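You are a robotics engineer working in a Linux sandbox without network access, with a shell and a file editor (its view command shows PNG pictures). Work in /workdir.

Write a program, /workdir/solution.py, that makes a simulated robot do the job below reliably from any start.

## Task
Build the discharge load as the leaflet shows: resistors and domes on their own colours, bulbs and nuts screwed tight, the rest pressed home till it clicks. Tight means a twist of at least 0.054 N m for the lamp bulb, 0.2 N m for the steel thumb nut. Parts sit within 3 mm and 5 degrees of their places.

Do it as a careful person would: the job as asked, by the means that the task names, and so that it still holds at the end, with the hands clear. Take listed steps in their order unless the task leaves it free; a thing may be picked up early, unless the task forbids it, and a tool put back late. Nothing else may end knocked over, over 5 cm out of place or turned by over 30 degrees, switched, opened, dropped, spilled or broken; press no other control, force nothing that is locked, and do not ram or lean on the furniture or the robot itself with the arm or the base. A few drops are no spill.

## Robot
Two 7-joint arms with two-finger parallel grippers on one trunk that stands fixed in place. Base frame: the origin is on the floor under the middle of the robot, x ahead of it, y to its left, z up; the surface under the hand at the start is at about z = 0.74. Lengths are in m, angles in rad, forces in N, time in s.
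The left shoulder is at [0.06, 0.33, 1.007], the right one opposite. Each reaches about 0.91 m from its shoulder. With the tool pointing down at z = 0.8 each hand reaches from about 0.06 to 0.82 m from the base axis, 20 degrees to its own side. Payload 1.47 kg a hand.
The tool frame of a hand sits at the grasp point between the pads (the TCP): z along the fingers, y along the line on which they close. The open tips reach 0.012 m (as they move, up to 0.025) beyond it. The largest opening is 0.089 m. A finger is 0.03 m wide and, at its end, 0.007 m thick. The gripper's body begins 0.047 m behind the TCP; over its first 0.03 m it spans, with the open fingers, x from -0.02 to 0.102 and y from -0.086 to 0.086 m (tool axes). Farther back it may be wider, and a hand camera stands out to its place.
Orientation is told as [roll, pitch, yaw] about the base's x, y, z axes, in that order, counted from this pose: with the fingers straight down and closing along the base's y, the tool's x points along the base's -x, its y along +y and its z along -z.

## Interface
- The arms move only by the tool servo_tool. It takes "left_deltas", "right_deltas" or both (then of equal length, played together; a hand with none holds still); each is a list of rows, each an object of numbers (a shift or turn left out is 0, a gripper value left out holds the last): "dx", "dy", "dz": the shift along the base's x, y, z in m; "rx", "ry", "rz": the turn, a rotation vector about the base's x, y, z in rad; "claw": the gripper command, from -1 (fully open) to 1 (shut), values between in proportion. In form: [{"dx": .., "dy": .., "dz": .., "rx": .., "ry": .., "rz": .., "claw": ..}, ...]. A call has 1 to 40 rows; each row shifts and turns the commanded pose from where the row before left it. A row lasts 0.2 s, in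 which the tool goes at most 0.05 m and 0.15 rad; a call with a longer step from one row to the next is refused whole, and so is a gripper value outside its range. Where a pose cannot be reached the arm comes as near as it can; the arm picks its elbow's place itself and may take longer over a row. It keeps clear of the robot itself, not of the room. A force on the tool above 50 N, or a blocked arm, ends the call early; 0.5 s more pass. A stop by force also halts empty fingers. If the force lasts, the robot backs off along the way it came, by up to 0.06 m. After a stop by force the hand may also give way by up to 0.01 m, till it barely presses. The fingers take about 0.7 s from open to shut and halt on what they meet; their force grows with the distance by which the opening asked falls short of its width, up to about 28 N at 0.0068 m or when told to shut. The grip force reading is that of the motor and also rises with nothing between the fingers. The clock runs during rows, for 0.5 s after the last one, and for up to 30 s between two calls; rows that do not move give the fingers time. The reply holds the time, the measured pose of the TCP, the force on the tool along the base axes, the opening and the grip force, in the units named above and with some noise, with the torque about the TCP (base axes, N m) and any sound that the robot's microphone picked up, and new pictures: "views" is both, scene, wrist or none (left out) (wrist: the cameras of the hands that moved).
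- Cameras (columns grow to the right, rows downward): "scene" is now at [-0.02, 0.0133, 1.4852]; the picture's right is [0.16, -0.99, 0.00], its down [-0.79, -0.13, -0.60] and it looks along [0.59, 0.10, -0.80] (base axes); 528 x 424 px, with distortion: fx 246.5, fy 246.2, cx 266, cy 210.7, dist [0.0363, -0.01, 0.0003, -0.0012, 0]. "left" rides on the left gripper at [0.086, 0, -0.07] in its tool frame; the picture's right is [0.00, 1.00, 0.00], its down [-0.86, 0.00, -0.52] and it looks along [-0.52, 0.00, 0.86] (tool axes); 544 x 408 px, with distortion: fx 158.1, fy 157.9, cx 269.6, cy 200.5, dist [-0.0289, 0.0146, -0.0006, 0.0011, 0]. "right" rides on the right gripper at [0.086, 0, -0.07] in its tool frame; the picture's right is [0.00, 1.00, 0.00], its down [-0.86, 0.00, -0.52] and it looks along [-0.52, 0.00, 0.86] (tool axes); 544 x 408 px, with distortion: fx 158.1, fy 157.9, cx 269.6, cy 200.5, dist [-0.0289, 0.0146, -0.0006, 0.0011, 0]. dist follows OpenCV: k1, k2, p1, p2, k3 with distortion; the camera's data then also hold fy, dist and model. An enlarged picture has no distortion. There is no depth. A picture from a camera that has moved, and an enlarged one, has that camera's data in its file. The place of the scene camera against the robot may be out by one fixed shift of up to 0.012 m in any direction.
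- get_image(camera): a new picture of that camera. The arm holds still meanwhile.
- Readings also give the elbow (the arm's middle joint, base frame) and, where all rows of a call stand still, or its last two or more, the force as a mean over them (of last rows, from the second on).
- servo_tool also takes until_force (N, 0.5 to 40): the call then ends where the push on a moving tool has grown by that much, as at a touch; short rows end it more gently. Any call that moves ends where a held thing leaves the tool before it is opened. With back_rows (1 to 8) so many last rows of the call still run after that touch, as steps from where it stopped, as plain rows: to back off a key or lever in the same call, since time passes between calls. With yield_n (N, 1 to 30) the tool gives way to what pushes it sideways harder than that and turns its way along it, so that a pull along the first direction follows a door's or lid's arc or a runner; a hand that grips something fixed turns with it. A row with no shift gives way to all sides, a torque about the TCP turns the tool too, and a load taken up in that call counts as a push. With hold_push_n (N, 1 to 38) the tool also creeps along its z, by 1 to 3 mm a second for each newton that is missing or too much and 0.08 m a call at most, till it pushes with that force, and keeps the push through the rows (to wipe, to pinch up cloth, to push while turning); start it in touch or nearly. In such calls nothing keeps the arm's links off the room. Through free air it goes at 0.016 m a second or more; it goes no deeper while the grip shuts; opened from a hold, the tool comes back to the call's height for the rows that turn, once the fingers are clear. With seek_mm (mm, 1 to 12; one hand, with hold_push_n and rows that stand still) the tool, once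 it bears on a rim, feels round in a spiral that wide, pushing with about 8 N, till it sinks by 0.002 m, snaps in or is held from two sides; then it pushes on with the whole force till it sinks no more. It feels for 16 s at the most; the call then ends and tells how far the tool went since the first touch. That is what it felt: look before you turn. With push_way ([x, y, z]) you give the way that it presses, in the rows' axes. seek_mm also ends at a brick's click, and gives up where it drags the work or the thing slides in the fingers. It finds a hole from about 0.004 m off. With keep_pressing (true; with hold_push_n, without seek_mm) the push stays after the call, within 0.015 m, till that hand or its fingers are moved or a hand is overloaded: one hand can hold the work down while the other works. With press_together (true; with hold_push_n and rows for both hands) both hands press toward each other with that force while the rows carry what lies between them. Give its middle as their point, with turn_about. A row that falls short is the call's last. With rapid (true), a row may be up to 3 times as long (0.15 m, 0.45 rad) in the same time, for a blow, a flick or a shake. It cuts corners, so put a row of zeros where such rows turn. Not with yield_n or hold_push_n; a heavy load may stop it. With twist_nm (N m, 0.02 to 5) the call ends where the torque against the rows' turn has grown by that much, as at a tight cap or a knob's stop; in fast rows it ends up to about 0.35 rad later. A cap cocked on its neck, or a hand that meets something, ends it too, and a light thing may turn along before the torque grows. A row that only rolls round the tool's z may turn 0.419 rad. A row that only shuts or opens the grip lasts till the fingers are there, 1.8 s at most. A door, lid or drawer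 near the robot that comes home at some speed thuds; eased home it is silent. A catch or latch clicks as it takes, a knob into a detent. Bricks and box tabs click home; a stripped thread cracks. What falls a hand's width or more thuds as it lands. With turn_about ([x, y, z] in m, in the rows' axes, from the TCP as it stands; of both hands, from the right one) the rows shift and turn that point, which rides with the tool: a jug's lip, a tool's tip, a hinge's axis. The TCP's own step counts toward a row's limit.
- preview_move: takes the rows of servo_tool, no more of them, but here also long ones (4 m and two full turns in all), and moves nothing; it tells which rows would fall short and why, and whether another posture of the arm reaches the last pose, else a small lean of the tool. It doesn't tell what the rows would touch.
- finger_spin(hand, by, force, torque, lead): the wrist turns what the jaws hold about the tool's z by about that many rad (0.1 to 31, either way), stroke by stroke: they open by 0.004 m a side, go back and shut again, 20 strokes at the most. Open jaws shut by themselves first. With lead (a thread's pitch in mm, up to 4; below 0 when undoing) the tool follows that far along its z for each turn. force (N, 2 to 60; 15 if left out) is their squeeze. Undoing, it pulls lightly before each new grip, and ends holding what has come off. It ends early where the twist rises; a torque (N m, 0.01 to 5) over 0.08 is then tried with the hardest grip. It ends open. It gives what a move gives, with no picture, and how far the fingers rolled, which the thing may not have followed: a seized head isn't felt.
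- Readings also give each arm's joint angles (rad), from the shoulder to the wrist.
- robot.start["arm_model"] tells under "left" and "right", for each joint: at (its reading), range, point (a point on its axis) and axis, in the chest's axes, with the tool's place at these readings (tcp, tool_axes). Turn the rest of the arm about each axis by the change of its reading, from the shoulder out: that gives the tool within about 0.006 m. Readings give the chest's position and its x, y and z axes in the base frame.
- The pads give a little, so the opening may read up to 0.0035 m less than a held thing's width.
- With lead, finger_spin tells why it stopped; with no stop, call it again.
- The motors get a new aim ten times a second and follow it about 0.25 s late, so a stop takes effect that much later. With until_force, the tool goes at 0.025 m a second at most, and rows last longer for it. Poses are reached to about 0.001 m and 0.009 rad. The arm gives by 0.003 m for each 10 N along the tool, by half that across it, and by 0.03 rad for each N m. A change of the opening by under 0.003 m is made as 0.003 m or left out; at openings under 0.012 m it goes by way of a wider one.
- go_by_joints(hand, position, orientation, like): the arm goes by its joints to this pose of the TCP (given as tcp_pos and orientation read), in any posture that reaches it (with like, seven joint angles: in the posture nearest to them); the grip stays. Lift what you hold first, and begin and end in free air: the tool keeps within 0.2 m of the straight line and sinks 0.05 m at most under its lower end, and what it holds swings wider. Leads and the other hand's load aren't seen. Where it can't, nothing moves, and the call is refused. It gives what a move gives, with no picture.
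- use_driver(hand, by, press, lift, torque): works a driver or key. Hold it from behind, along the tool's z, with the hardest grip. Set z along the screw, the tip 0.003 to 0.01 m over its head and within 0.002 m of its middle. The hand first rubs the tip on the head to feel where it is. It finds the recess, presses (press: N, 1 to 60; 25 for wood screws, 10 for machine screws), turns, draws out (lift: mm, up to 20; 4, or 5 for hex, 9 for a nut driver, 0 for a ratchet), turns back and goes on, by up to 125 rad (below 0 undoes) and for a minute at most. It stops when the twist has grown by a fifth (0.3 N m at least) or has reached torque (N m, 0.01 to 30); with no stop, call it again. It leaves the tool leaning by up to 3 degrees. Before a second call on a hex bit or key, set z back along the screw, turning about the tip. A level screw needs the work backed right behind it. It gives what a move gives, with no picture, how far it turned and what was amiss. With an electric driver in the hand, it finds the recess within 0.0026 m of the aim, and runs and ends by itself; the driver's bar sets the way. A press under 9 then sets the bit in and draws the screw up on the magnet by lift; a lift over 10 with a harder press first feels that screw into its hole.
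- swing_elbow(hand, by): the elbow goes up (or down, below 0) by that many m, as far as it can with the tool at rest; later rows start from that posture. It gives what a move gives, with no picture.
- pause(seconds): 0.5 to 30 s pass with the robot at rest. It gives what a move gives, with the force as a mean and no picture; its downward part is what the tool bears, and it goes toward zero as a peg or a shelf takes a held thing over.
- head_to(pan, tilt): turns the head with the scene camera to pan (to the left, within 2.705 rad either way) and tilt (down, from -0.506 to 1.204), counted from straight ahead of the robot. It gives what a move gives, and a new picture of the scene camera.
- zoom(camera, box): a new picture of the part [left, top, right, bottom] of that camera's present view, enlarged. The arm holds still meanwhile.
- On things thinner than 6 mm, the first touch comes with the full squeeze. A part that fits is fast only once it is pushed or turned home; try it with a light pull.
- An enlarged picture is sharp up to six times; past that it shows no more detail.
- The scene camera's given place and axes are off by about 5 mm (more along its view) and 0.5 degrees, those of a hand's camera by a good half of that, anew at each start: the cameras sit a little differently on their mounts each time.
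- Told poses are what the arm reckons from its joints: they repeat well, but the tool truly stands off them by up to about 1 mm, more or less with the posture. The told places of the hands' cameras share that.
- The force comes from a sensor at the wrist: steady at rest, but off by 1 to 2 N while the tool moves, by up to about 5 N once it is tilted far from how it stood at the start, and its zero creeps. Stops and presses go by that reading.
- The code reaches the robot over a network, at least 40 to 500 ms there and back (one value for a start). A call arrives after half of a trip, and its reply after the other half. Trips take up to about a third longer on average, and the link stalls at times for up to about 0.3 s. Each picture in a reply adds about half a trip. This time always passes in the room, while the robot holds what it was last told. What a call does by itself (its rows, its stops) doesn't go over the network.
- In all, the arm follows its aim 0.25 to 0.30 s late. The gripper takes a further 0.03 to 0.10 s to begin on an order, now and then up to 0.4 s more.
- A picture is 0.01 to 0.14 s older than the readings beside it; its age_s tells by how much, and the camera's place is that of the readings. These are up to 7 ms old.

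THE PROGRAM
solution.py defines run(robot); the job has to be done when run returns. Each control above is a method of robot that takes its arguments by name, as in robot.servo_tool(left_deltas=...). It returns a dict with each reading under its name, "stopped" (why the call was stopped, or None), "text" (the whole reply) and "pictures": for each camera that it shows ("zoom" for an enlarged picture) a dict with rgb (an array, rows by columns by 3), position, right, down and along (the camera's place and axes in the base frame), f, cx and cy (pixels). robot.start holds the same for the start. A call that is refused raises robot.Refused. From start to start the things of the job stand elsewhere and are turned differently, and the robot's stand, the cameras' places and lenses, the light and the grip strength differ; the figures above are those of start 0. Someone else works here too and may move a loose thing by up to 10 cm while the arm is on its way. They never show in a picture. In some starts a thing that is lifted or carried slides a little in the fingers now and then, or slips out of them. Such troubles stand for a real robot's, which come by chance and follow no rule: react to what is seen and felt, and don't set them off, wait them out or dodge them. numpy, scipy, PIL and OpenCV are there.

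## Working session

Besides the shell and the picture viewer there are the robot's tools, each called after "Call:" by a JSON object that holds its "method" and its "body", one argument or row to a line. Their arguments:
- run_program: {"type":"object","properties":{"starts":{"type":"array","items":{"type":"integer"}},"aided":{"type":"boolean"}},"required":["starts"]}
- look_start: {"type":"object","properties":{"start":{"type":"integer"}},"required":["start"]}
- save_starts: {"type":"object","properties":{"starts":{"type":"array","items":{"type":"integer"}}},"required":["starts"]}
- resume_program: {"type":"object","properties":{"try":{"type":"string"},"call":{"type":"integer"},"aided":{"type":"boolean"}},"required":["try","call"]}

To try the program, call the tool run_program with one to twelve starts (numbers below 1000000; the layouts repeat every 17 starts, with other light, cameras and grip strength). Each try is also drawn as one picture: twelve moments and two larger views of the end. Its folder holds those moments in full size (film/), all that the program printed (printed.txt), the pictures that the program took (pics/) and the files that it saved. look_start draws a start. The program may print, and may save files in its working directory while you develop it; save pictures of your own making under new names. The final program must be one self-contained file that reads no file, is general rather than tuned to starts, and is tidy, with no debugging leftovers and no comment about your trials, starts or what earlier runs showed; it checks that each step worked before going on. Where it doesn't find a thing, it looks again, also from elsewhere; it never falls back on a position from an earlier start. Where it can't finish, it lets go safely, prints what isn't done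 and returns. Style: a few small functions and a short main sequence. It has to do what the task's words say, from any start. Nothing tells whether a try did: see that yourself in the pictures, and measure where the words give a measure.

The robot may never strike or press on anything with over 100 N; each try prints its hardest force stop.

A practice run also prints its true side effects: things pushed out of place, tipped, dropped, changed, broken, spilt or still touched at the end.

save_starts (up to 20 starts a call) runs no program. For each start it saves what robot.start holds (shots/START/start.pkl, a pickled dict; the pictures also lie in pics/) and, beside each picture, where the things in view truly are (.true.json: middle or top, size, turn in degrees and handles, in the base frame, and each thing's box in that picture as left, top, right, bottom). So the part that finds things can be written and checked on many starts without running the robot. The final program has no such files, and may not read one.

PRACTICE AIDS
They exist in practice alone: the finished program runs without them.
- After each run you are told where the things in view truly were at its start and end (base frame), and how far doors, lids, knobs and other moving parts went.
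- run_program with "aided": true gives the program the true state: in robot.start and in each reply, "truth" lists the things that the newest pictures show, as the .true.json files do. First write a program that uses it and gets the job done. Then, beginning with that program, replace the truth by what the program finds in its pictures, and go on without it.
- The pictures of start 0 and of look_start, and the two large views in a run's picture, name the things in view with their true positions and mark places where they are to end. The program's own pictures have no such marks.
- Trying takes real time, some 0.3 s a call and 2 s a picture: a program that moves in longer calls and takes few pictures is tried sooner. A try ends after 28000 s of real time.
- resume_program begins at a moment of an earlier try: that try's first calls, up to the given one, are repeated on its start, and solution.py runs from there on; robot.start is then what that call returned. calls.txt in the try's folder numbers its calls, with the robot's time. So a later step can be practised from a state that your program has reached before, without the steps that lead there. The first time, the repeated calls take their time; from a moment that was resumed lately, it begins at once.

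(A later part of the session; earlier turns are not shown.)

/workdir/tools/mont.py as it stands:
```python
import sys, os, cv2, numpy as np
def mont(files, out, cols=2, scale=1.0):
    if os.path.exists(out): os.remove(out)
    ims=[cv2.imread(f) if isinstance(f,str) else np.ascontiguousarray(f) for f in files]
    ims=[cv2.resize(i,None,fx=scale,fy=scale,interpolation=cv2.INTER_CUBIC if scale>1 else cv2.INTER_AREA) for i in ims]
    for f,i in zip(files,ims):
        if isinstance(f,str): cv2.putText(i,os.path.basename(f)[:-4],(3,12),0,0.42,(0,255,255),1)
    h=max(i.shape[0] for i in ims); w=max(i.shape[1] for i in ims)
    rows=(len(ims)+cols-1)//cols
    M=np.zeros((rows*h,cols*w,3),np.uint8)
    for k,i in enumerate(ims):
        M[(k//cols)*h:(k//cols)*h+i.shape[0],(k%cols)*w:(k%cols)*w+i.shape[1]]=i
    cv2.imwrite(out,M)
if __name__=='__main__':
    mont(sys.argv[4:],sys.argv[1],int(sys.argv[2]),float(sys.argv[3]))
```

Call:
{"method": "run_program", "body": {
  "starts": [51,52,53,54],
  "aided": true
}}

```text
start 51: the program ran to its end; ended at 2043 s after 858 calls; force stops 0; side effects: none; picture: runs/021_start51/film.png
truly, at the start (base frame, m): fan bridge middle [0.705, 0.384, 0.761], turned -73.0 degrees; green power resistor middle [0.469, 0.224, 0.749], turned 99.0 degrees; brown power resistor middle [0.422, 0.37, 0.749], turned 23.0 degrees; blue power resistor middle [0.431, 0.445, 0.749], turned 170.0 degrees; cooling fan middle [0.539, 0.605, 0.752], turned -41.0 degrees; fan guard middle [0.678, 0.549, 0.748], turned 71.0 degrees; cartridge fuse middle [0.46, 0.029, 0.747], turned -170.0 degrees; lamp bulb middle [0.406, -0.041, 0.751], turned -87.0 degrees; red lamp dome middle [0.709, -0.192, 0.758], turned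 -90.0 degrees; link plug middle [0.329, -0.008, 0.746], turned -34.0 degrees; steel thumb nut middle [0.746, -0.063, 0.746], turned -144.0 degrees; cartridge fuse middle [0.488, -0.06, 0.747], turned 38.0 degrees; lamp bulb middle [0.891, -0.185, 0.751], turned -157.0 degrees; green lamp dome middle [0.452, -0.313, 0.758], turned -88.0 degrees; link plug middle [0.424, -0.138, 0.746], turned 75.0 degrees; steel thumb nut middle [0.623, -0.36, 0.746], turned -1.0 degrees
truly, at the end (base frame, m): fan bridge middle [0.603, 0.222, 0.812], turned -90.0 degrees; green power resistor middle [0.637, 0.221, 0.779], turned 90.0 degrees; brown power resistor middle [0.603, 0.222, 0.779], turned -90.0 degrees; blue power resistor middle [0.569, 0.222, 0.779], turned 90.0 degrees; cooling fan middle [0.603, 0.222, 0.825], turned 0.0 degrees; fan guard middle [0.603, 0.222, 0.839], turned 25.0 degrees; cartridge fuse middle [0.584, 0.074, 0.78], turned -90.0 degrees; lamp bulb middle [0.647, 0.095, 0.794], turned 83.0 degrees; red lamp dome middle [0.647, 0.095, 0.797], turned -161.0 degrees; link plug middle [0.553, -0.013, 0.783], turned 90.0 degrees; steel thumb nut middle [0.603, 0.294, 0.818], turned -132.0 degrees; cartridge fuse middle [0.554, 0.074, 0.78], turned 90.0 degrees; lamp bulb middle [0.647, 0.039, 0.794], turned 45.0 degrees; green lamp dome middle [0.647, 0.039, 0.797], turned -96.0 degrees; link plug middle [0.591, -0.013, 0.783], turned 90.0 degrees; steel thumb nut middle [0.603, 0.15, 0.818], turned 49.0 degrees

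start 52: the program ran to its end; ended at 2190 s after 962 calls; force stops 0; side effects: none; picture: runs/021_start52/film.png
truly, at the start (base frame, m): fan bridge middle [0.696, 0.304, 0.761], turned -90.0 degrees; green power resistor middle [0.505, 0.074, 0.749], turned -98.0 degrees; brown power resistor middle [0.506, 0.374, 0.749], turned 171.0 degrees; blue power resistor middle [0.43, 0.219, 0.749], turned -26.0 degrees; cooling fan middle [0.423, 0.472, 0.752], turned 80.0 degrees; fan guard middle [0.608, 0.421, 0.748], turned -179.0 degrees; cartridge fuse middle [0.755, -0.343, 0.747], turned -171.0 degrees; lamp bulb middle [0.78, -0.229, 0.751], turned -143.0 degrees; red lamp dome middle [0.782, -0.422, 0.758], turned -63.0 degrees; link plug middle [0.486, -0.073, 0.746], turned 83.0 degrees; steel thumb nut middle [0.696, -0.058, 0.746], turned -140.0 degrees; cartridge fuse middle [0.501, -0.199, 0.747], turned 38.0 degrees; lamp bulb middle [0.521, -0.364, 0.759], turned 149.0 degrees; green lamp dome middle [0.851, -0.246, 0.758], turned -51.0 degrees; link plug middle [0.628, -0.296, 0.754], turned -70.0 degrees; steel thumb nut middle [0.68, -0.376, 0.746], turned 130.0 degrees
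truly, at the end (base frame, m): fan bridge middle [0.602, 0.072, 0.812], turned -90.0 degrees; green power resistor middle [0.637, 0.072, 0.779], turned -90.0 degrees; brown power resistor middle [0.603, 0.071, 0.779], turned 90.0 degrees; blue power resistor middle [0.569, 0.072, 0.779], turned -90.0 degrees; cooling fan middle [0.602, 0.072, 0.825], turned 90.0 degrees; fan guard middle [0.602, 0.072, 0.839], turned 130.0 degrees; cartridge fuse middle [0.584, -0.075, 0.78], turned -90.0 degrees; lamp bulb middle [0.647, -0.055, 0.794], turned 150.0 degrees; red lamp dome middle [0.647, -0.055, 0.797], turned -151.0 degrees; link plug middle [0.591, -0.163, 0.783], turned 90.0 degrees; steel thumb nut middle [0.603, 0.144, 0.818], turned -93.0 degrees; cartridge fuse middle [0.554, -0.075, 0.78], turned 90.0 degrees; lamp bulb middle [0.647, -0.111, 0.794], turned -135.0 degrees; green lamp dome middle [0.647, -0.111, 0.797], turned -100.0 degrees; link plug middle [0.553, -0.163, 0.783], turned 90.0 degrees; steel thumb nut middle [0.603, 0.0, 0.818], turned -102.0 degrees

start 53: the program ran to its end; ended at 998 s after 585 calls; force stops 0; side effects: none; picture: runs/021_start53/film.png
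truly, at the start (base frame, m): fan bridge middle [0.687, 0.252, 0.761], turned -87.0 degrees; green power resistor middle [0.396, 0.148, 0.753], turned -168.0 degrees; brown power resistor middle [0.421, 0.065, 0.749], turned -156.0 degrees; blue power resistor middle [0.465, 0.419, 0.749], turned -6.0 degrees; cooling fan middle [0.477, 0.339, 0.752], turned 1.0 degrees; fan guard middle [0.614, 0.406, 0.748], turned 46.0 degrees; cartridge fuse middle [0.436, -0.216, 0.747], turned 148.0 degrees; lamp bulb middle [0.373, -0.349, 0.751], turned -156.0 degrees; red lamp dome middle [0.719, -0.466, 0.758], turned -96.0 degrees; link plug middle [0.628, -0.405, 0.754], turned 119.0 degrees; steel thumb nut middle [0.726, -0.328, 0.746], turned 105.0 degrees; cartridge fuse middle [0.662, -0.352, 0.747], turned -53.0 degrees; lamp bulb middle [0.9, -0.31, 0.751], turned -98.0 degrees; green lamp dome middle [0.808, -0.444, 0.758], turned -58.0 degrees; link plug middle [0.623, -0.266, 0.75], turned -77.0 degrees; steel thumb nut middle [0.737, -0.375, 0.746], turned -169.0 degrees
truly, at the end (base frame, m): fan bridge middle [0.687, 0.252, 0.761], turned -87.0 degrees; green power resistor middle [0.637, 0.021, 0.779], turned -90.0 degrees; brown power resistor middle [0.603, 0.022, 0.779], turned 90.0 degrees; blue power resistor middle [0.569, 0.021, 0.779], turned -90.0 degrees; cooling fan middle [0.477, 0.339, 0.752], turned 1.0 degrees; fan guard middle [0.614, 0.406, 0.748], turned 46.0 degrees; cartridge fuse middle [0.584, -0.125, 0.78], turned 90.0 degrees; lamp bulb middle [0.647, -0.161, 0.794], turned -147.0 degrees; red lamp dome middle [0.719, -0.466, 0.758], turned -96.0 degrees; link plug middle [0.628, -0.405, 0.754], turned 119.0 degrees; steel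 thumb nut middle [0.726, -0.328, 0.746], turned 105.0 degrees; cartridge fuse middle [0.554, -0.125, 0.78], turned 90.0 degrees; lamp bulb middle [0.962, -0.307, 0.751], turned -179.0 degrees; green lamp dome middle [0.808, -0.444, 0.758], turned -58.0 degrees; link plug middle [0.623, -0.266, 0.75], turned -77.0 degrees; steel thumb nut middle [0.737, -0.375, 0.746], turned -169.0 degrees
Stopped (bulb: it is out of reach). Not fitted: bulb, relay, link plug, link plug, red dome, green dome, fuse cover, fan bridge, thumb nut, thumb nut, fan, fan guard

start 54: the program ran to its end; ended at 1152 s after 606 calls; force stops 0; side effects: none; picture: runs/021_start54/film.png
truly, at the start (base frame, m): fan bridge middle [0.68, 0.262, 0.761], turned -85.0 degrees; green power resistor middle [0.548, 0.212, 0.749], turned 178.0 degrees; brown power resistor middle [0.445, 0.425, 0.749], turned 110.0 degrees; blue power resistor middle [0.434, 0.173, 0.749], turned 61.0 degrees; cooling fan middle [0.543, 0.406, 0.752], turned 169.0 degrees; fan guard middle [0.76, 0.435, 0.748], turned -56.0 degrees; cartridge fuse middle [0.504, -0.185, 0.749], turned -140.0 degrees; lamp bulb middle [0.705, -0.067, 0.751], turned 0.0 degrees; red lamp dome middle [0.73, -0.473, 0.758], turned 67.0 degrees; link plug middle [0.452, -0.468, 0.746], turned -107.0 degrees; steel thumb nut middle [0.706, -0.258, 0.746], turned 95.0 degrees; cartridge fuse middle [0.838, -0.33, 0.747], turned -105.0 degrees; lamp bulb middle [0.727, -0.123, 0.751], turned 171.0 degrees; green lamp dome middle [0.766, -0.333, 0.758], turned 3.0 degrees; link plug middle [0.51, -0.315, 0.754], turned -122.0 degrees; steel thumb nut middle [0.451, -0.071, 0.746], turned 121.0 degrees
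truly, at the end (base frame, m): fan bridge middle [0.68, 0.262, 0.761], turned -85.0 degrees; green power resistor middle [0.637, 0.072, 0.779], turned 90.0 degrees; brown power resistor middle [0.603, 0.072, 0.779], turned 90.0 degrees; blue power resistor middle [0.569, 0.071, 0.779], turned -90.0 degrees; cooling fan middle [0.543, 0.406, 0.752], turned 169.0 degrees; fan guard middle [0.76, 0.435, 0.748], turned -56.0 degrees; cartridge fuse middle [0.584, -0.073, 0.783], turned 90.0 degrees; lamp bulb middle [0.647, -0.055, 0.794], turned -177.0 degrees; red lamp dome middle [0.73, -0.473, 0.758], turned 67.0 degrees; link plug middle [0.452, -0.468, 0.746], turned -107.0 degrees; steel thumb nut middle [0.706, -0.258, 0.746], turned 95.0 degrees; cartridge fuse middle [0.554, -0.075, 0.78], turned 90.0 degrees; lamp bulb middle [0.647, -0.111, 0.794], turned -72.0 degrees; green lamp dome middle [0.766, -0.333, 0.758], turned 3.0 degrees; link plug middle [0.51, -0.315, 0.754], turned -122.0 degrees; steel thumb nut middle [0.451, -0.071, 0.746], turned 121.0 degrees
Stopped (fuse: 44 is not a number from 0.5 to 40). Not fitted: fuse, relay, link plug, link plug, red dome, green dome, fuse cover, fan bridge, thumb nut, thumb nut, fan, fan guard
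```

```bash
cd /workdir && python tools/b.py 021_start53 | cut -c1-260; echo; python tools/b.py 021_start54 | cut -c1-260
```

```text
61 green resistor 0: seat1.2l R0.62/d1 seat0.7l t6.7 *snap I-1.4/0.68
92 brown resistor 1: seat1.6l R0.66/d1 seat1.6l t6.3 *snap I-0.5/0.74
121 blue resistor 2: seat1.7l R0.64/d0 seat1.7l t6.2 *snap I-0.9/0.68
152 bulb 3: aside18.3r R0.66/d3 aside11.7r !the fingers did not get hold of 
170 bulb 3: aside11.8r R0.64/d1 aside11.4r !the fingers did not get hold of 
184 bulb 3: aside11.3r R0.46/d2 aside11.0r !the fingers did not get hold of 
202 bulb 3: aside11.7r R0.69/d1 aside11.7r !the fingers did not get hold of 
220 bulb 4: seat4.0r R0.77/d1 seat4.0r t9.1 I7.8/0.82 sp sp sp I-0.5/0.86
264 fuse 5: seat3.2r R0.54/d1 seat3.2r t6.4 I1.3/0.76 *snap TP I-1.2/0.76
302 fuse 6: seat4.2r R0.60/d1 seat4.2r R0.61/d1 t6. I2./0.73 *snap TP I-0.9/0.79
343 bulb 3: aside11.8r R0.69/d3 aside7.8r !the fingers did not get hold of 
359 bulb 3: aside7.3r R0.55/d2 aside12.9r !the fingers did not get hold of 
377 bulb 3: aside11.5r R0.70/d2 aside18.6r !the fingers did not get hold of 
395 bulb 3: aside20.6r look7.7r R0.46/d4 look7.7r !the fingers cannot get at it
406 bulb 3: look9.0r nw !the right arm has no free way
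414 bulb 3: S0.26 S0.26 S0.00 S0.00 S0.00 S0.10 S0.00 S0.00 S0.00 S0.00 S0.00 S0.00 S0.00 S0.00 look8.3r R0.55/d4 look6.7r !the fingers cannot get at it
486 bulb 3: S0.16 S0.16 S0.00 S0.00 S0.00 S0.05 S0.00 S0.00 S0.00 S0.00 S0.00 S0.00 S0.00 S0.00 look7.8r R0.36/d6 aside17.6r R0.45/d2 aside22.9r R0.49/d2 !the fingers did not get hold of 
573 bulb 3: S0.60 NONE !it is out of reach
real time 1127.3525 in calls 878.0004


62 green resistor 0: seat5.8l R0.57/d0 seat7.5l t6.7 *snap I-0.6/0.71
93 brown resistor 1: seat1.6l R0.63/d1 seat1.7l t6.6 *snap I-0.4/0.76
126 blue resistor 2: seat1.6l R0.66/d1 seat1.6l t6.5 *snap I-0.9/0.75
158 bulb 3: seat5.7r R0.61/d2 seat5.2r rf t11.8 sk I7.5/0.78 sp sp sp I-0.9/0.87
206 bulb 4: aside1.5r R0.56/d0 aside1.5r
227 bulb 4: seat4.2r R0.67/d2 seat4.2r R0.43/d4 t11.4 sk I7.5/0.77 sp sp sp I-0.1/0.80
277 fuse 5: seat6.9r R0.48/d2 seat5.9r t6.3 I-1.6/0.59 TP I-1.5/0.56 TP I-1.6/0.59 rf !44 is not a number from 0.5 to 4
324 fuse 5: I-1.6/0.58 TP I-1.6/0.56 TP I-1.8/0.55 rf !44 is not a number from 0.5 to 4
346 fuse 5: I-1.5/0.57 TP I-1.8/0.57 TP I-1.6/0.56 rf !44 is not a number from 0.5 to 4
368 fuse 5: I-1.6/0.59 TP I-1.7/0.56 TP I-1.8/0.55 rf !44 is not a number from 0.5 to 4
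390 fuse 6: seat4.1r R0.36/d2 seat4.2r t6.3 I1.2/0.69 *snap TP I-1.5/0.71
428 fuse 5: I-2.4/0.57 TP I-1.5/0.56 TP I-1.9/0.54 rf !44 is not a number from 0.5 to 4
449 fuse 5: I-1.7/0.56 TP I-1.6/0.54 TP I-1.8/0.55 rf !44 is not a number from 0.5 to 4
471 fuse 5: I-1.7/0.57 TP I-1.6/0.54 TP I-1.9/0.54 rf !44 is not a number from 0.5 to 4
493 fuse 5: I-1.7/0.57 TP I-1.7/0.56 TP I-2./0.53 rf !44 is not a number from 0.5 to 4
515 fuse 5: I-1.8/0.56 TP I-1.7/0.54 TP I-2.1/0.56 rf !44 is not a number from 0.5 to 4
537 fuse 5: I-1.7/0.57 TP I-1.8/0.55 TP I-2./0.56 rf !44 is not a number from 0.5 to 4
559 fuse 5: I-1.8/0.57 TP I-1.7/0.53 TP I-2./0.54 rf !44 is not a number from 0.5 to 4
581 fuse 5: I-1.8/0.57 TP I-1.8/0.54 TP I-2.1/0.54 rf !44 is not a number from 0.5 to 4
real time 1290.1193 in calls 1112.2009
```

View /workdir/runs/021_start51/film.png

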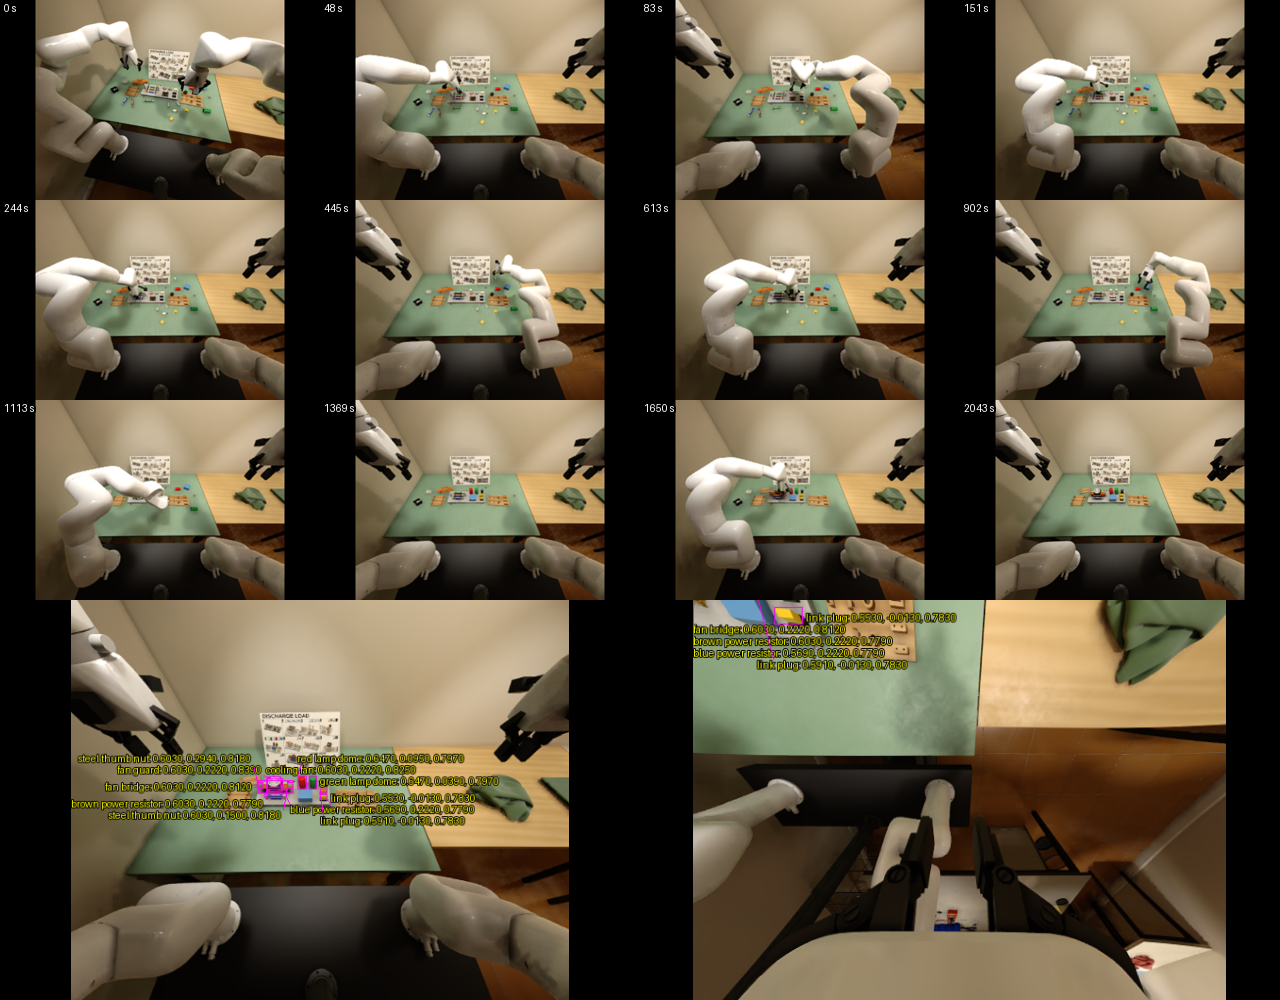

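```bash
cd /workdir && python tools/b.py 021_start51 | cut -c1-220; python tools/b.py 021_start52 | cut -c1-220; awk -F'[][]' '$2>=152 && $2<=185' runs/021_start53/notes.txt | cut -c1-300; echo; awk -F'[][]' '$2>=277 && $2<=324' runs/021_start54/notes.txt | cut -c1-260
```

```text
63 green resistor 0: seat1.0l R0.57/d1 seat1.2l t5.9 *snap I-1.5/0.63
94 brown resistor 1: seat1.7l R0.56/d1 seat1.8l t6.2 *snap I-0.4/0.63
125 blue resistor 2: seat1.6l R0.57/d1 seat1.7l t6.3 *snap I-0.6/0.62
156 bulb 3: seat3.9l R0.71/d2 seat4.0l t12.3 sk I7.6/0.73 sp sp sp I-0.2/0.74
200 bulb 4: aside3.8r R0.66/d1 aside3.5r !the fingers did not get hold of 
219 bulb 4: aside4.1r R0.67/d1 aside4.5r !the fingers did not get hold of 
233 bulb 4: aside4.4r R0.09/d68 !it does not look like that part
246 bulb 4: aside4.9r aside2.9r R0.55/d1 aside3.8r R0.64/d2
274 fuse 5: seat3.2l R0.63/d1 seat3.2l t6.4 I0.6/0.75 *snap TP I-1.3/0.78
314 fuse 6: seat3.8l R0.57/d1 seat3.7l t6.1 I1.6/0.72 *snap TP I-1.7/0.80
352 bulb 4: seat4.4r R0.71/d1 seat4.7r t8.1 I7.1/0.75 sp sp sp I-0.3/0.76
397 relay 7: seat3.9r seat3.5r R0.64/d111 seat3.6r R0.61/d111 t8. I6.1/0.65 *snap TP I-0./0.79
442 link plug 8: seat5.6r R0.60/d1 seat4.5r R0.65/d1 t10.7 I4.2/0.90 *snap TP I-0.2/0.95
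489 link plug 9: seat4.8l rf rf rf rf rf rf rf rf rf rf rf rf nw R0.78/d0 seat4.5l t17.5 sk I4.6/0.93 *snap TP I-0.2/0.90
549 red dome 10: seat3.4r R0.86/d2 seat2.8r R0.66/d2 rf t1.7 *snap I0.2/0.78
595 green dome 11: seat2.8r R0.78/d2 seat2.7r R0.67/d2 t0.2 *snap I0.5/0.76
636 fuse cover 12: seat0.8r R0.81/d136 seat0.9r t1.3 *snap I-0.5/0.85
669 fan bridge 13: seat3.3l seat0.4l R0.43/d1 seat0.4l t0.5 I0.2/0.48
702 thumb nut 14: seat2.2r R0.66/d1 seat2.2r t6.4 I6.4/0.73 sp sp sp sp sp I0./0.68
748 thumb nut 15: seat3.1l R0.68/d1 seat3.1l t13.7 sk I6.5/0.65 sp sp sp sp sp I0.3/0.72
788 fan 16: seat0.5l R0.82/d0 seat0.5l t4.1 sk *snap I0.3/0.80
819 fan guard 17: seat2.3l R0.71/d0 seat2.3l t1.9 I1.7/0.79 *snap TP I0.9/0.78
real time 2292.3158 in calls 2050.9255

61 green resistor 0: seat3.9l R0.52/d1 seat4.9l t6.4 *snap I-0.6/0.59
92 brown resistor 1: seat1.6l R0.55/d1 seat1.6l t6.1 *snap I-1./0.69
124 blue resistor 2: seat1.7l R0.61/d1 seat1.7l t5.9 *snap I-0.7/0.63
153 bulb 3: aside1.8r R0.50/d2 aside2.2r R0.42/d1 aside1.8r R0.53/d1
185 bulb 3: seat4.2l nw R0.72/d1 seat4.2l t9.1 I7.5/0.77 sp sp sp I-0.8/0.90
230 bulb 4: aside1.6r R0.51/d1 aside1.6r
250 bulb 4: seat4.2r R0.64/d3 seat4.2r t10.6 I7.4/0.75 sp sp sp I-0.4/0.88
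294 fuse 5: seat3.4r R0.56/d1 seat3.5r t5.8 I2.5/0.78 *snap TP I-1.2/0.75
333 fuse 6: seat4.1r R0.56/d2 seat4.4r t6.3 *snap I-0.7/0.73
362 relay 7: seat3.2r R0.67/d126 seat3.1r rf t10.5 sk I4.5/0.74 *snap TP I-0.1/0.81
409 link plug 8: seat5.1r R0.60/d1 seat5.2r t11. I3.4/0.93 *snap TP I-0.1/0.92
454 link plug 9: seat5.6r R0.71/d2 seat5.9r rf t12.1 I4.5/0.88 *snap TP I-0.2/0.90
497 red dome 10: seat2.7r R0.67/d3 aside1.3r R0.45/d3
521 red dome 10: seat2.9r R0.71/d3 seat2.7r t9. I2./0.73 *snap TP I0.7/0.72
562 green dome 11: seat5.5r R0.75/d3 aside2.5r R0.56/d2
588 green dome 11: seat3.0r R0.62/d2 seat3.0r t9.5 I1.7/0.77 *snap TP I0.9/0.79
629 fuse cover 12: seat0.8r R0.79/d182 seat0.8r t5.3 *snap I0.1/0.88
662 fan bridge 13: seat3.2l seat0.4l R0.37/d1 seat0.4l t0.4 I0.5/0.49
695 thumb nut 14: seat1.6r R0.61/d1 seat1.6r R0.56/d1 [ the held thing left the tool; the comma] !it slipped from the fingers
715 thumb nut 14: S0.40 look1.3l R0.22/d76 !it does not look like that part
733 thumb nut 14: look1.3l R0.31/d64 look1.6l !the fingers cannot get at it
740 thumb nut 14: S0.32 look1.4l R0.13/d49 !it does not look like that part
758 thumb nut 15: S0.00 S0.00 S0.00 S0.25 S0.30 S0.63 seat2.7r R0.66/d1 seat2.3r t6.6 I6.1/0.73 sp sp sp sp sp I0.5/0.68
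824 thumb nut 14: seat3.7r nw R0.59/d2 seat2.0r R0.35/d7 seat2.4r R0.35/d1 seat2.9r R0.35/d1 seat2.2r t13.6 sk I7./0.72 sp sp sp sp sp sp I0.6/0.77
882 fan 16: seat0.7l R0.81/d1 seat0.7l t1.3 I1.2/0.88 *snap [ the held thing left the tool; the comma] TP I0.5/0.82
923 fan guard 17: seat2.2l R0.65/d1 seat2.2l t2. I2./0.79 *snap TP I1.2/0.78
real time 2627.537 in calls 2204.0345
[152] board [-0.2 -0.5 -0.4  0.   0.  -0.2] 0.5862
[152] inspect [-0.1 -0.1 -0.9  0.6  0.  -0. ] 0.6822 TRUE sistor d=[-0.3 -0.7  1.2] tilt 0 yaw -90.0 own 1
[152] ===== bulb 3
[152] plan bulb aside 18.3 r w14+1.5 tilt -47/-47 skew -0.71 hold [-4. -0. 31.]
[165] refined bulb [ 902.4 -310.7  750.8  -63.4   72.4   63.9] [0.66 0.73 0.66 0.74 0.67] TRUE p bulb d=[-2.4  0.7  0.2] tilt 90 yaw -98.0 own 90
[165] plan bulb aside 11.7 r w14+3.0 tilt -33/-33 skew -0.50 hold [ 0.  0. 28.]
[167] at grasp [-0.6 -1.2 -0.8  0.2  0.2  0.1] [-0.072  1.316  0.141  0.726  0.182  0.571  1.436] [-0.1055  1.446   0.234   0.5306  0.0639  0.6487  1.4557]
[168] width 0.02 0.0135
[170] TROUBLE the fingers did not get hold of it
[170] ===== bulb 3
[170] plan bulb aside 11.8 r w14+3.0 tilt -33/-33 skew -0.50 hold [ 0.  0. 28.]
[179] refined bulb [ 900.  -310.2  750.7  -64.4   72.7   64. ] [0.64 0.72 0.64 0.71 0.61] TRUE p bulb d=[-1.   0.2  0.3] tilt 90 yaw 173.0 own 90
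[179] plan bulb aside 11.4 r w14+3.0 tilt -33/-33 skew -0.50 hold [-8.  0. 29.]
[181] at grasp [-0.3 -0.4 -0.  -0.  -0.2 -0. ] [-0.182  1.323  0.374  0.761 -0.136  0.567  1.532] [-0.095   1.408   0.1833  0.593   0.1228  0.6259  1.4257]
[182] width 0.02 0.0135
[184] TROUBLE the fingers did not get hold of it
[184] ===== bulb 3
[184] plan bulb aside 11.3 r w14+3.0 tilt -33/-33 skew -0.50 hold [-8.  0. 29.]

[277] board [-1.4 -1.   0.2  0.  -0.1  0. ] 0.6529
[277] inspect [-0.  -0.1 -0.1 -0.  -0.2 -0. ] 0.801 TRUE p bulb d=[-0.1  0.  -0.1] tilt 0 yaw -72.0 own 0
[277] ===== fuse 5
[277] plan fuse seat 6.9 r w14+3.0 tilt -21/-22 skew -0.00 hold [12.  0. 22.]
[286] refined fuse [ 506.1 -185.   748.  -158.1   73.5    1.5] [0.35 0.47 0.48 0.61 0.56] TRUE e fuse d=[-2.1 -0.   1. ] tilt 35 yaw -140.0 own 174
[286] plan fuse seat 5.9 r w14+3.0 tilt -25/-30 skew -0.00 hold [12. -0. 22.]
[288] at grasp [-0.   0.4  0.4 -0.1  0.2  0. ] [ 0.26   0.586  0.133  1.798 -0.222  1.192 -0.185] [ 0.3041  0.6456  0.0921  1.7354 -0.1994  1.1946 -0.1943]
[289] width 0.0139 0.0141
[295] inhand [-0.6  0.  -0.5 -0.   0.1 -0. ] 0.4913 0.4913 TRUE e fuse d=[-1.1  1.9 -0.3] tilt 35 yaw 91.0 own 0
[295] board [-0.2  0.5 -0.3 -0.  -0.3 -0.1] 0.5449
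[298] inhand [-0.4  0.1 -0.3  0.1  0.2  0.2] 0.4521 0.4521 TRUE e fuse d=[-0.6  1.1  0.3] tilt 35 yaw 91.0 own 0
[298] board [-0.6  0.4 -0.3 -0.  -0.3 -0.1] 0.5301
[300] touch [-0.2 -0.   6.3  0.1  0.1  0.1] [-0.4 -0.3  1.6] [-0.05 -0.05 -0.03] 0.0139 |
[301] press [ 0.4 -0.3  2.8  0.3 -0.2 -0.1] [-0.6 -1.6  1.8] [ 0.   -0.07 -0.06] 0.0137 |
[307] board [ 0.7 -0.4 -0.2  0.1 -0.1 -0. ] 0.6834
[307] inspect [-0.  -0.8 -1.6  5.2 -0.   0. ] 0.5884 TRUE e fuse d=[-1.9  2.6  4.7] tilt 35 yaw 90.0 own 5
[309] above [ 0.3 -0.1  5.6 -0.2  0.1  0. ] [ 0.5 -0.9  1. ] [0.1  0.08 0.  ] 0.0 |
[310] top press [ 0.6 -0.   5.2  0.7 -0.4  0.3] [-2.6 -1.9  3.4] [0.14 0.11 0.03] 0.0 |
[314] board [ 0.6 -0.4 -0.3  0.1 -0.1 -0. ] 0.6904
[314] inspect [-0.1 -0.8 -1.5  5.3  0.   0. ] 0.5642 TRUE e fuse d=[-1.8  2.6  4.7] tilt 35 yaw 90.0 own 5
[316] above [ 0.4  0.9  5.9 -0.9  0.6 -0.1] [ 0.1 -1.2  1.1] [0.11 0.08 0.01] 0.0 |
[317] top press [ 0.9  0.6  5.7  0.8 -0.8  0.3] [-2.7 -1.8  3.4] [0.12 0.18 0.05] 0.0 |
[321] board [ 0.5 -0.2 -0.4  0.  -0.1 -0. ] 0.6838
[321] inspect [-0.  -0.8 -1.6  5.2 -0.  -0. ] 0.5869 TRUE e fuse d=[-1.7  2.4  4.9] tilt 35 yaw 90.0 own 5
[323] above [ 0.6  0.6  5.9 -0.2  0.1 -0.3] [ 0.3 -0.7  1. ] [ 0.08  0.09 -0.01] 0.0 |
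[324] REFUSED servo_tool 44 is not a number from 0.5 to 40
[324] TROUBLE 44 is not a number from 0.5 to 40
[324] ===== fuse 5
```

```bash
cd /workdir && awk -F'[][]' '$2>=200 && $2<=274' runs/021_start51/notes.txt | cut -c1-200 | grep -v "board\|inspect"; echo;  awk -F'[][]' '$2>=343 && $2<=400' runs/021_start53/notes.txt | cut -c1-150 | grep "plan\|width\|refined"; echo; for r in runs/021_*; do awk '/=====/{n=$3} /\] press/{if(n=="fuse")print}' $r/notes.txt | cut -c1-100; done; cat tools/at.py; sed -n 1,60p tools/lib.py
```

```text
[200] ===== bulb 4
[200] plan bulb aside 3.8 r w14+3.0 tilt 30/30 skew 0.00 hold [ 6.  0. 27.]
[214] refined bulb [ 890.8 -185.8  751.6  -18.    89.3   17.8] [0.65 0.73 0.66 0.75 0.61] TRUE p bulb d=[ 0.2  0.8 -0.6] tilt 90 yaw -157.0 own 91
[214] plan bulb aside 3.5 r w14+3.0 tilt 29/29 skew -0.00 hold [ 6.  0. 27.]
[216] at grasp [-0.1 -0.1 -0.2  0.3  0.1 -0. ] [ 0.086  1.339  0.159  0.667  0.005  0.644 -0.319] [ 0.1011  1.3135  0.1063  0.7355  0.072   0.6012 -0.3443]
[217] width 0.0184 0.0135
[219] TROUBLE the fingers did not get hold of it
[219] ===== bulb 4
[219] plan bulb aside 4.1 r w14+3.0 tilt 44/44 skew -0.00 hold [ 3.  0. 30.]
[228] refined bulb [ 892.5 -189.4  750.8  -16.6   88.7   16.7] [0.67 0.72 0.66 0.73 0.61] TRUE p bulb d=[0.5 1.4 0.2] tilt 90 yaw -69.0 own 90
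[228] plan bulb aside 4.5 r w14+3.0 tilt 30/30 skew -0.00 hold [ 6.  0. 27.]
[230] at grasp [-0.7 -0.  -0.4 -0.1  0.  -0. ] [ 0.131  1.316  0.033  0.714  0.154  0.606 -0.344] [ 0.0974  1.3042  0.1073  0.7646  0.0598  0.5654 -0.3143]
[231] width 0.0188 0.0135
[233] TROUBLE the fingers did not get hold of it
[233] ===== bulb 4
[233] plan bulb aside 4.4 r w14+3.0 tilt 30/30 skew -0.00 hold [ 6.  0. 27.]
[246] refined bulb [ 882.7 -184.6  796.9  -30.   104.8   17. ] [0.05 0.12 0.09 0.19 0.69] TRUE p bulb d=[-47.7 -13.4 -45.9] tilt 90 yaw -74.0 own 108
[246] TROUBLE it does not look like that part
[246] ===== bulb 4
[246] plan bulb aside 4.9 r w14+3.0 tilt -30/-30 skew 0.00 hold [-6.  0. 27.]
[254] plan bulb aside 2.9 r w14+3.0 tilt 15/15 skew 0.00 hold [12. -0. 23.]
[259] refined bulb [ 834.1 -198.9  751.7  -12.3   89.    12.3] [0.54 0.69 0.55 0.69 0.64] TRUE p bulb d=[ 0.9  0.9 -0.7] tilt 90 yaw -74.0 own 90
[259] plan bulb aside 3.8 r w22+3.0 tilt -30/-30 skew -0.00 hold [20. -0. 11.]
[264] refined bulb [ 833.4 -199.1  752.1  -12.6   89.7   12.4] [0.63 0.76 0.64 0.77 0.64] TRUE p bulb d=[ 1.6  1.1 -1.1] tilt 90 yaw -74.0 own 90
[266] at grasp [ 0.3 -0.1  0.2 -0.  -0.  -0. ] [ 0.398  1.168 -0.398  1.052  0.74   0.506  2.625] [ 0.4246  1.1434 -0.4124  1.1271  0.8058  0.4722  2.5657]
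[267] width 0.0216 0.022
[267] aside [(np.float64(4.5), [350.0, 100.0]), (np.float64(6.0), [340.0, -230.0]), (np.float64(4.5), [430.0, 120.0])]
[274] ===== fuse 5
[274] plan fuse seat 3.2 l w51+3.0 tilt 1/0 skew 0.01 hold [ 8.  0. 21.]

[343] plan bulb aside 11.8 r w14+3.0 tilt -33/-33 skew -0.50 hold [-8.  0. 29.]
[354] refined bulb [ 899.4 -311.9  752.9  -64.4   74.9   64.9] [0.66 0.74 0.69 0.78 0.63] TRUE p bulb d=[-0.4  1.9 -1.9] tilt 90 yaw 173.0 own 92
[354] plan bulb aside 7.8 r w14+3.0 tilt -32/-32 skew -0.50 hold [-8.  0. 26.]
[357] width 0.0192 0.0135
[359] plan bulb aside 7.3 r w14+3.0 tilt -32/-32 skew -0.50 hold [-8.  0. 26.]
[372] refined bulb [ 900.7 -310.   751.2  -63.9   72.9   66.6] [0.54 0.63 0.55 0.64 0.67] TRUE p bulb d=[-1.7 -0.  -0.2] tilt 90 yaw 174.0 own 90
[372] plan bulb aside 12.9 r w14+3.0 tilt -33/-33 skew -0.50 hold [-4. -0. 28.]
[375] width 0.0196 0.0135
[377] plan bulb aside 11.5 r w14+3.0 tilt -33/-33 skew -0.50 hold [-4. -0. 28.]
[390] refined bulb [ 905.5 -310.3  751.1  -64.2   72.7   67.1] [0.7  0.79 0.69 0.79 0.68] TRUE p bulb d=[-1.5  0.3 -0.1] tilt 90 yaw -6.0 own 90
[390] plan bulb aside 18.6 r w14+1.5 tilt -47/-47 skew -0.71 hold [-4.  0. 31.]
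[393] width 0.0 0.0135
[395] plan bulb aside 20.6 r w14+1.5 tilt -47/-47 skew -0.71 hold [-4.  0. 31.]

[301] press [-0.4  0.   1.7  0.1 -0.6  0.1] [0.  0.2 0.5] [0.12 0.06 0.05] 0.0508 |
[339] press [-0.4  0.3  2.5 -0.2 -0.2  0.1] [-3.3  0.7  1.5] [ 0.02 -0.02  0.02] 0.0512 |
[663] press [-0.6  0.4 -0.2  0.3 -0.9 -0. ] [-4.7 -1.8  2.9] [-0.07 -0.35  0.06] 0.0668 | heard=snap
[318] press [-0.6  1.3  2.5  0.5 -0.3 -0.2] [-2.7  0.1  1.7] [-0.05  0.06 -0.09] 0.0508 |
[356] press [-0.1  0.9  0.3  0.3 -0.6 -0.2] [-0.7  1.1  0. ] [-0.09 -0.18  0.01] 0.014 | heard=snap
[654] press [-0.7  1.1 -0.8  0.5 -0.5 -0. ] [-1.   2.1  0.5] [ 0.26 -0.33 -0.03] 0.0672 | heard=snap
[289] press [-0.1  1.2  3.  -0.1 -0.2 -0.3] [-2.4 -0.5  1.4] [-0.04  0.   -0.07] 0.0508 |
[330] press [-0.1  0.6  2.6  0.  -0.5 -0.1] [-2.4 -0.5  1.3] [ 0.07 -0.03 -0.03] 0.0512 |
[301] press [ 0.4 -0.3  2.8  0.3 -0.2 -0.1] [-0.6 -1.6  1.8] [ 0.   -0.07 -0.06] 0.0137 |
[415] press [-0.6  0.6  2.7  0.  -0.2 -0.1] [-2.3 -0.3  1.5] [ 0.04  0.02 -0.11] 0.0509 |
exec(open('/workdir/tools/lib.py').read())
def bench_at(run,call):
    """bench restored from the last state saved at or before call, hands as at call"""
    s,L=runlog(run)
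    class R:
        start=s
        def get_image(camera): return s
    b=Bench(R); f=[f for f in sorted(glob.glob(f'/workdir/runs/{run}/state*.pkl')) if int(f[-8:-4])<=call][-1]
    restore(b,pickle.load(open(f,'rb')))
    r=[l[2] for l in L[:call] if 'left_tcp_pos' in l[2]][-1]
    for h in b.hands: h.note(r)
    return b
import sys,glob,pickle,time
sys.path.insert(0,'/workdir/tools')
for f in sorted(glob.glob('/workdir/src/*.py')): exec(compile(open(f).read(),f,'exec'))
exec(open('/workdir/exp/dev.py').read())
note=lambda *a: None
from cam import load
from mont import mont
np.set_printoptions(precision=2,suppress=True,linewidth=200)
def draw(view,items,k=2,crop=None):
    im=cv2.resize(np.clip(view.rgb,0,255).astype(np.uint8)[...,::-1],None,fx=k,fy=k,interpolation=cv2.INTER_CUBIC); allp=[]
    for shape,pose in items:
        p,n=view.outline(shape,pose); uv=(view.project(apply(pose,p))+0.5)*k-0.5; allp.append(uv)
        for a in uv: cv2.circle(im,(int(a[0]*16),int(a[1]*16)),12,(255,0,255),-1,cv2.LINE_AA,4)
    if crop:
        a=np.concatenate(allp); c=(a.min(0)+a.max(0))/2 if len(a) else view.size*k/2
        im=cv2.getRectSubPix(im,crop,(float(round(c[0])),float(round(c[1]))))
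    return im
def vf(f):
    p=load(f); return view_of(p,camera_pose(p))
def pv(run,n): return vf(glob.glob(f'/workdir/runs/{run}/pics/{n:03d}_*.png')[0])
def p6(T): return np.r_[T[:3,3]*1000,Rotation.from_matrix(T[:3,:3]).as_rotvec()/DEG]
import functools as _ft
@_ft.cache
def runlog(run): return pickle.load(open(f'/workdir/runs/{run}/log.pkl','rb'))
def logview(run,call,h=None,blank=True):
    """the zoom of call number `call` (1-based) as the program saw it; returns view, tool pose"""
    s,L=runlog(run); zs=[i for i,l in enumerate(L,1) if l[0]=='zoom' and l[2]]; call=max(i for i in zs if i<=call)
    f=sorted(glob.glob(f'/workdir/runs/{run}/pics/*_zoom.png'),key=lambda f:int(f.split('/')[-1].split('_')[0]))[-len(zs):][zs.index(call)]
    st=pickle.load(open(sorted(glob.glob(f'/workdir/runs/{run}/state*.pkl'))[0],'rb'))
    cam=L[call-1][1]['camera']; p=dict(L[call-1][2]['pictures']['zoom'],rgb=load(f)['rgb'])
    if cam=='scene': return view_of(p,camera_pose(p)@st['sc']),None
    H=st['hands'][cam=='right']; lift=shift(z=H[5] if len(H)>5 else 0)
    v=view_of(p,lift@camera_pose(p)@H[1]); r=L[call-2][2]
    T=lift@shift(*r[cam+'_tcp_pos'])@turn(Rotation.from_euler('xyz',r[cam+'_orientation']).as_rotvec())@DOWN
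    for _,c in hand_solids(r[cam+'_width'])[:9]: v.blank(apply(T,c*MM),1+int(v.focal*0.012))
    return v,T
def zooms(run,lo,hi): return [i for i,l in enumerate(runlog(run)[1],1) if l[0]=='zoom' and lo<=i<=hi]
def T6(*v): return shift(*np.array(v[:3])*MM)@turn(np.array(v[3:])*DEG)
```

```bash
cd /workdir && cat tools/ed.py tmp/v1.py && python tmp/v1.py 021_start53 152 166
```

```text
def ed(name,*pairs):
    import glob
    f=glob.glob(f'/workdir/src/*{name}*.py')[0] if '/' not in name else name; s=open(f).read()
    for a,b in zip(pairs[::2],pairs[1::2]):
        if isinstance(a,tuple):
            i=s.index(a[0]); j=s.index(a[1],i) if a[1] else len(s); s=s[:i]+b+s[j:]
        else:
            assert s.count(a)==1,(s.count(a),a); s=s.replace(a,b)
    open(f,'w').write(s)
exec(open('tools/lib.py').read())
run=sys.argv[1]
ims=[draw(logview(run,c)[0],[],1) for c in zooms(run,int(sys.argv[2]),int(sys.argv[3]))]
print(zooms(run,int(sys.argv[2]),int(sys.argv[3])))
mont(ims,'tmp/a.png',3)
[152, 160, 162, 165]
```

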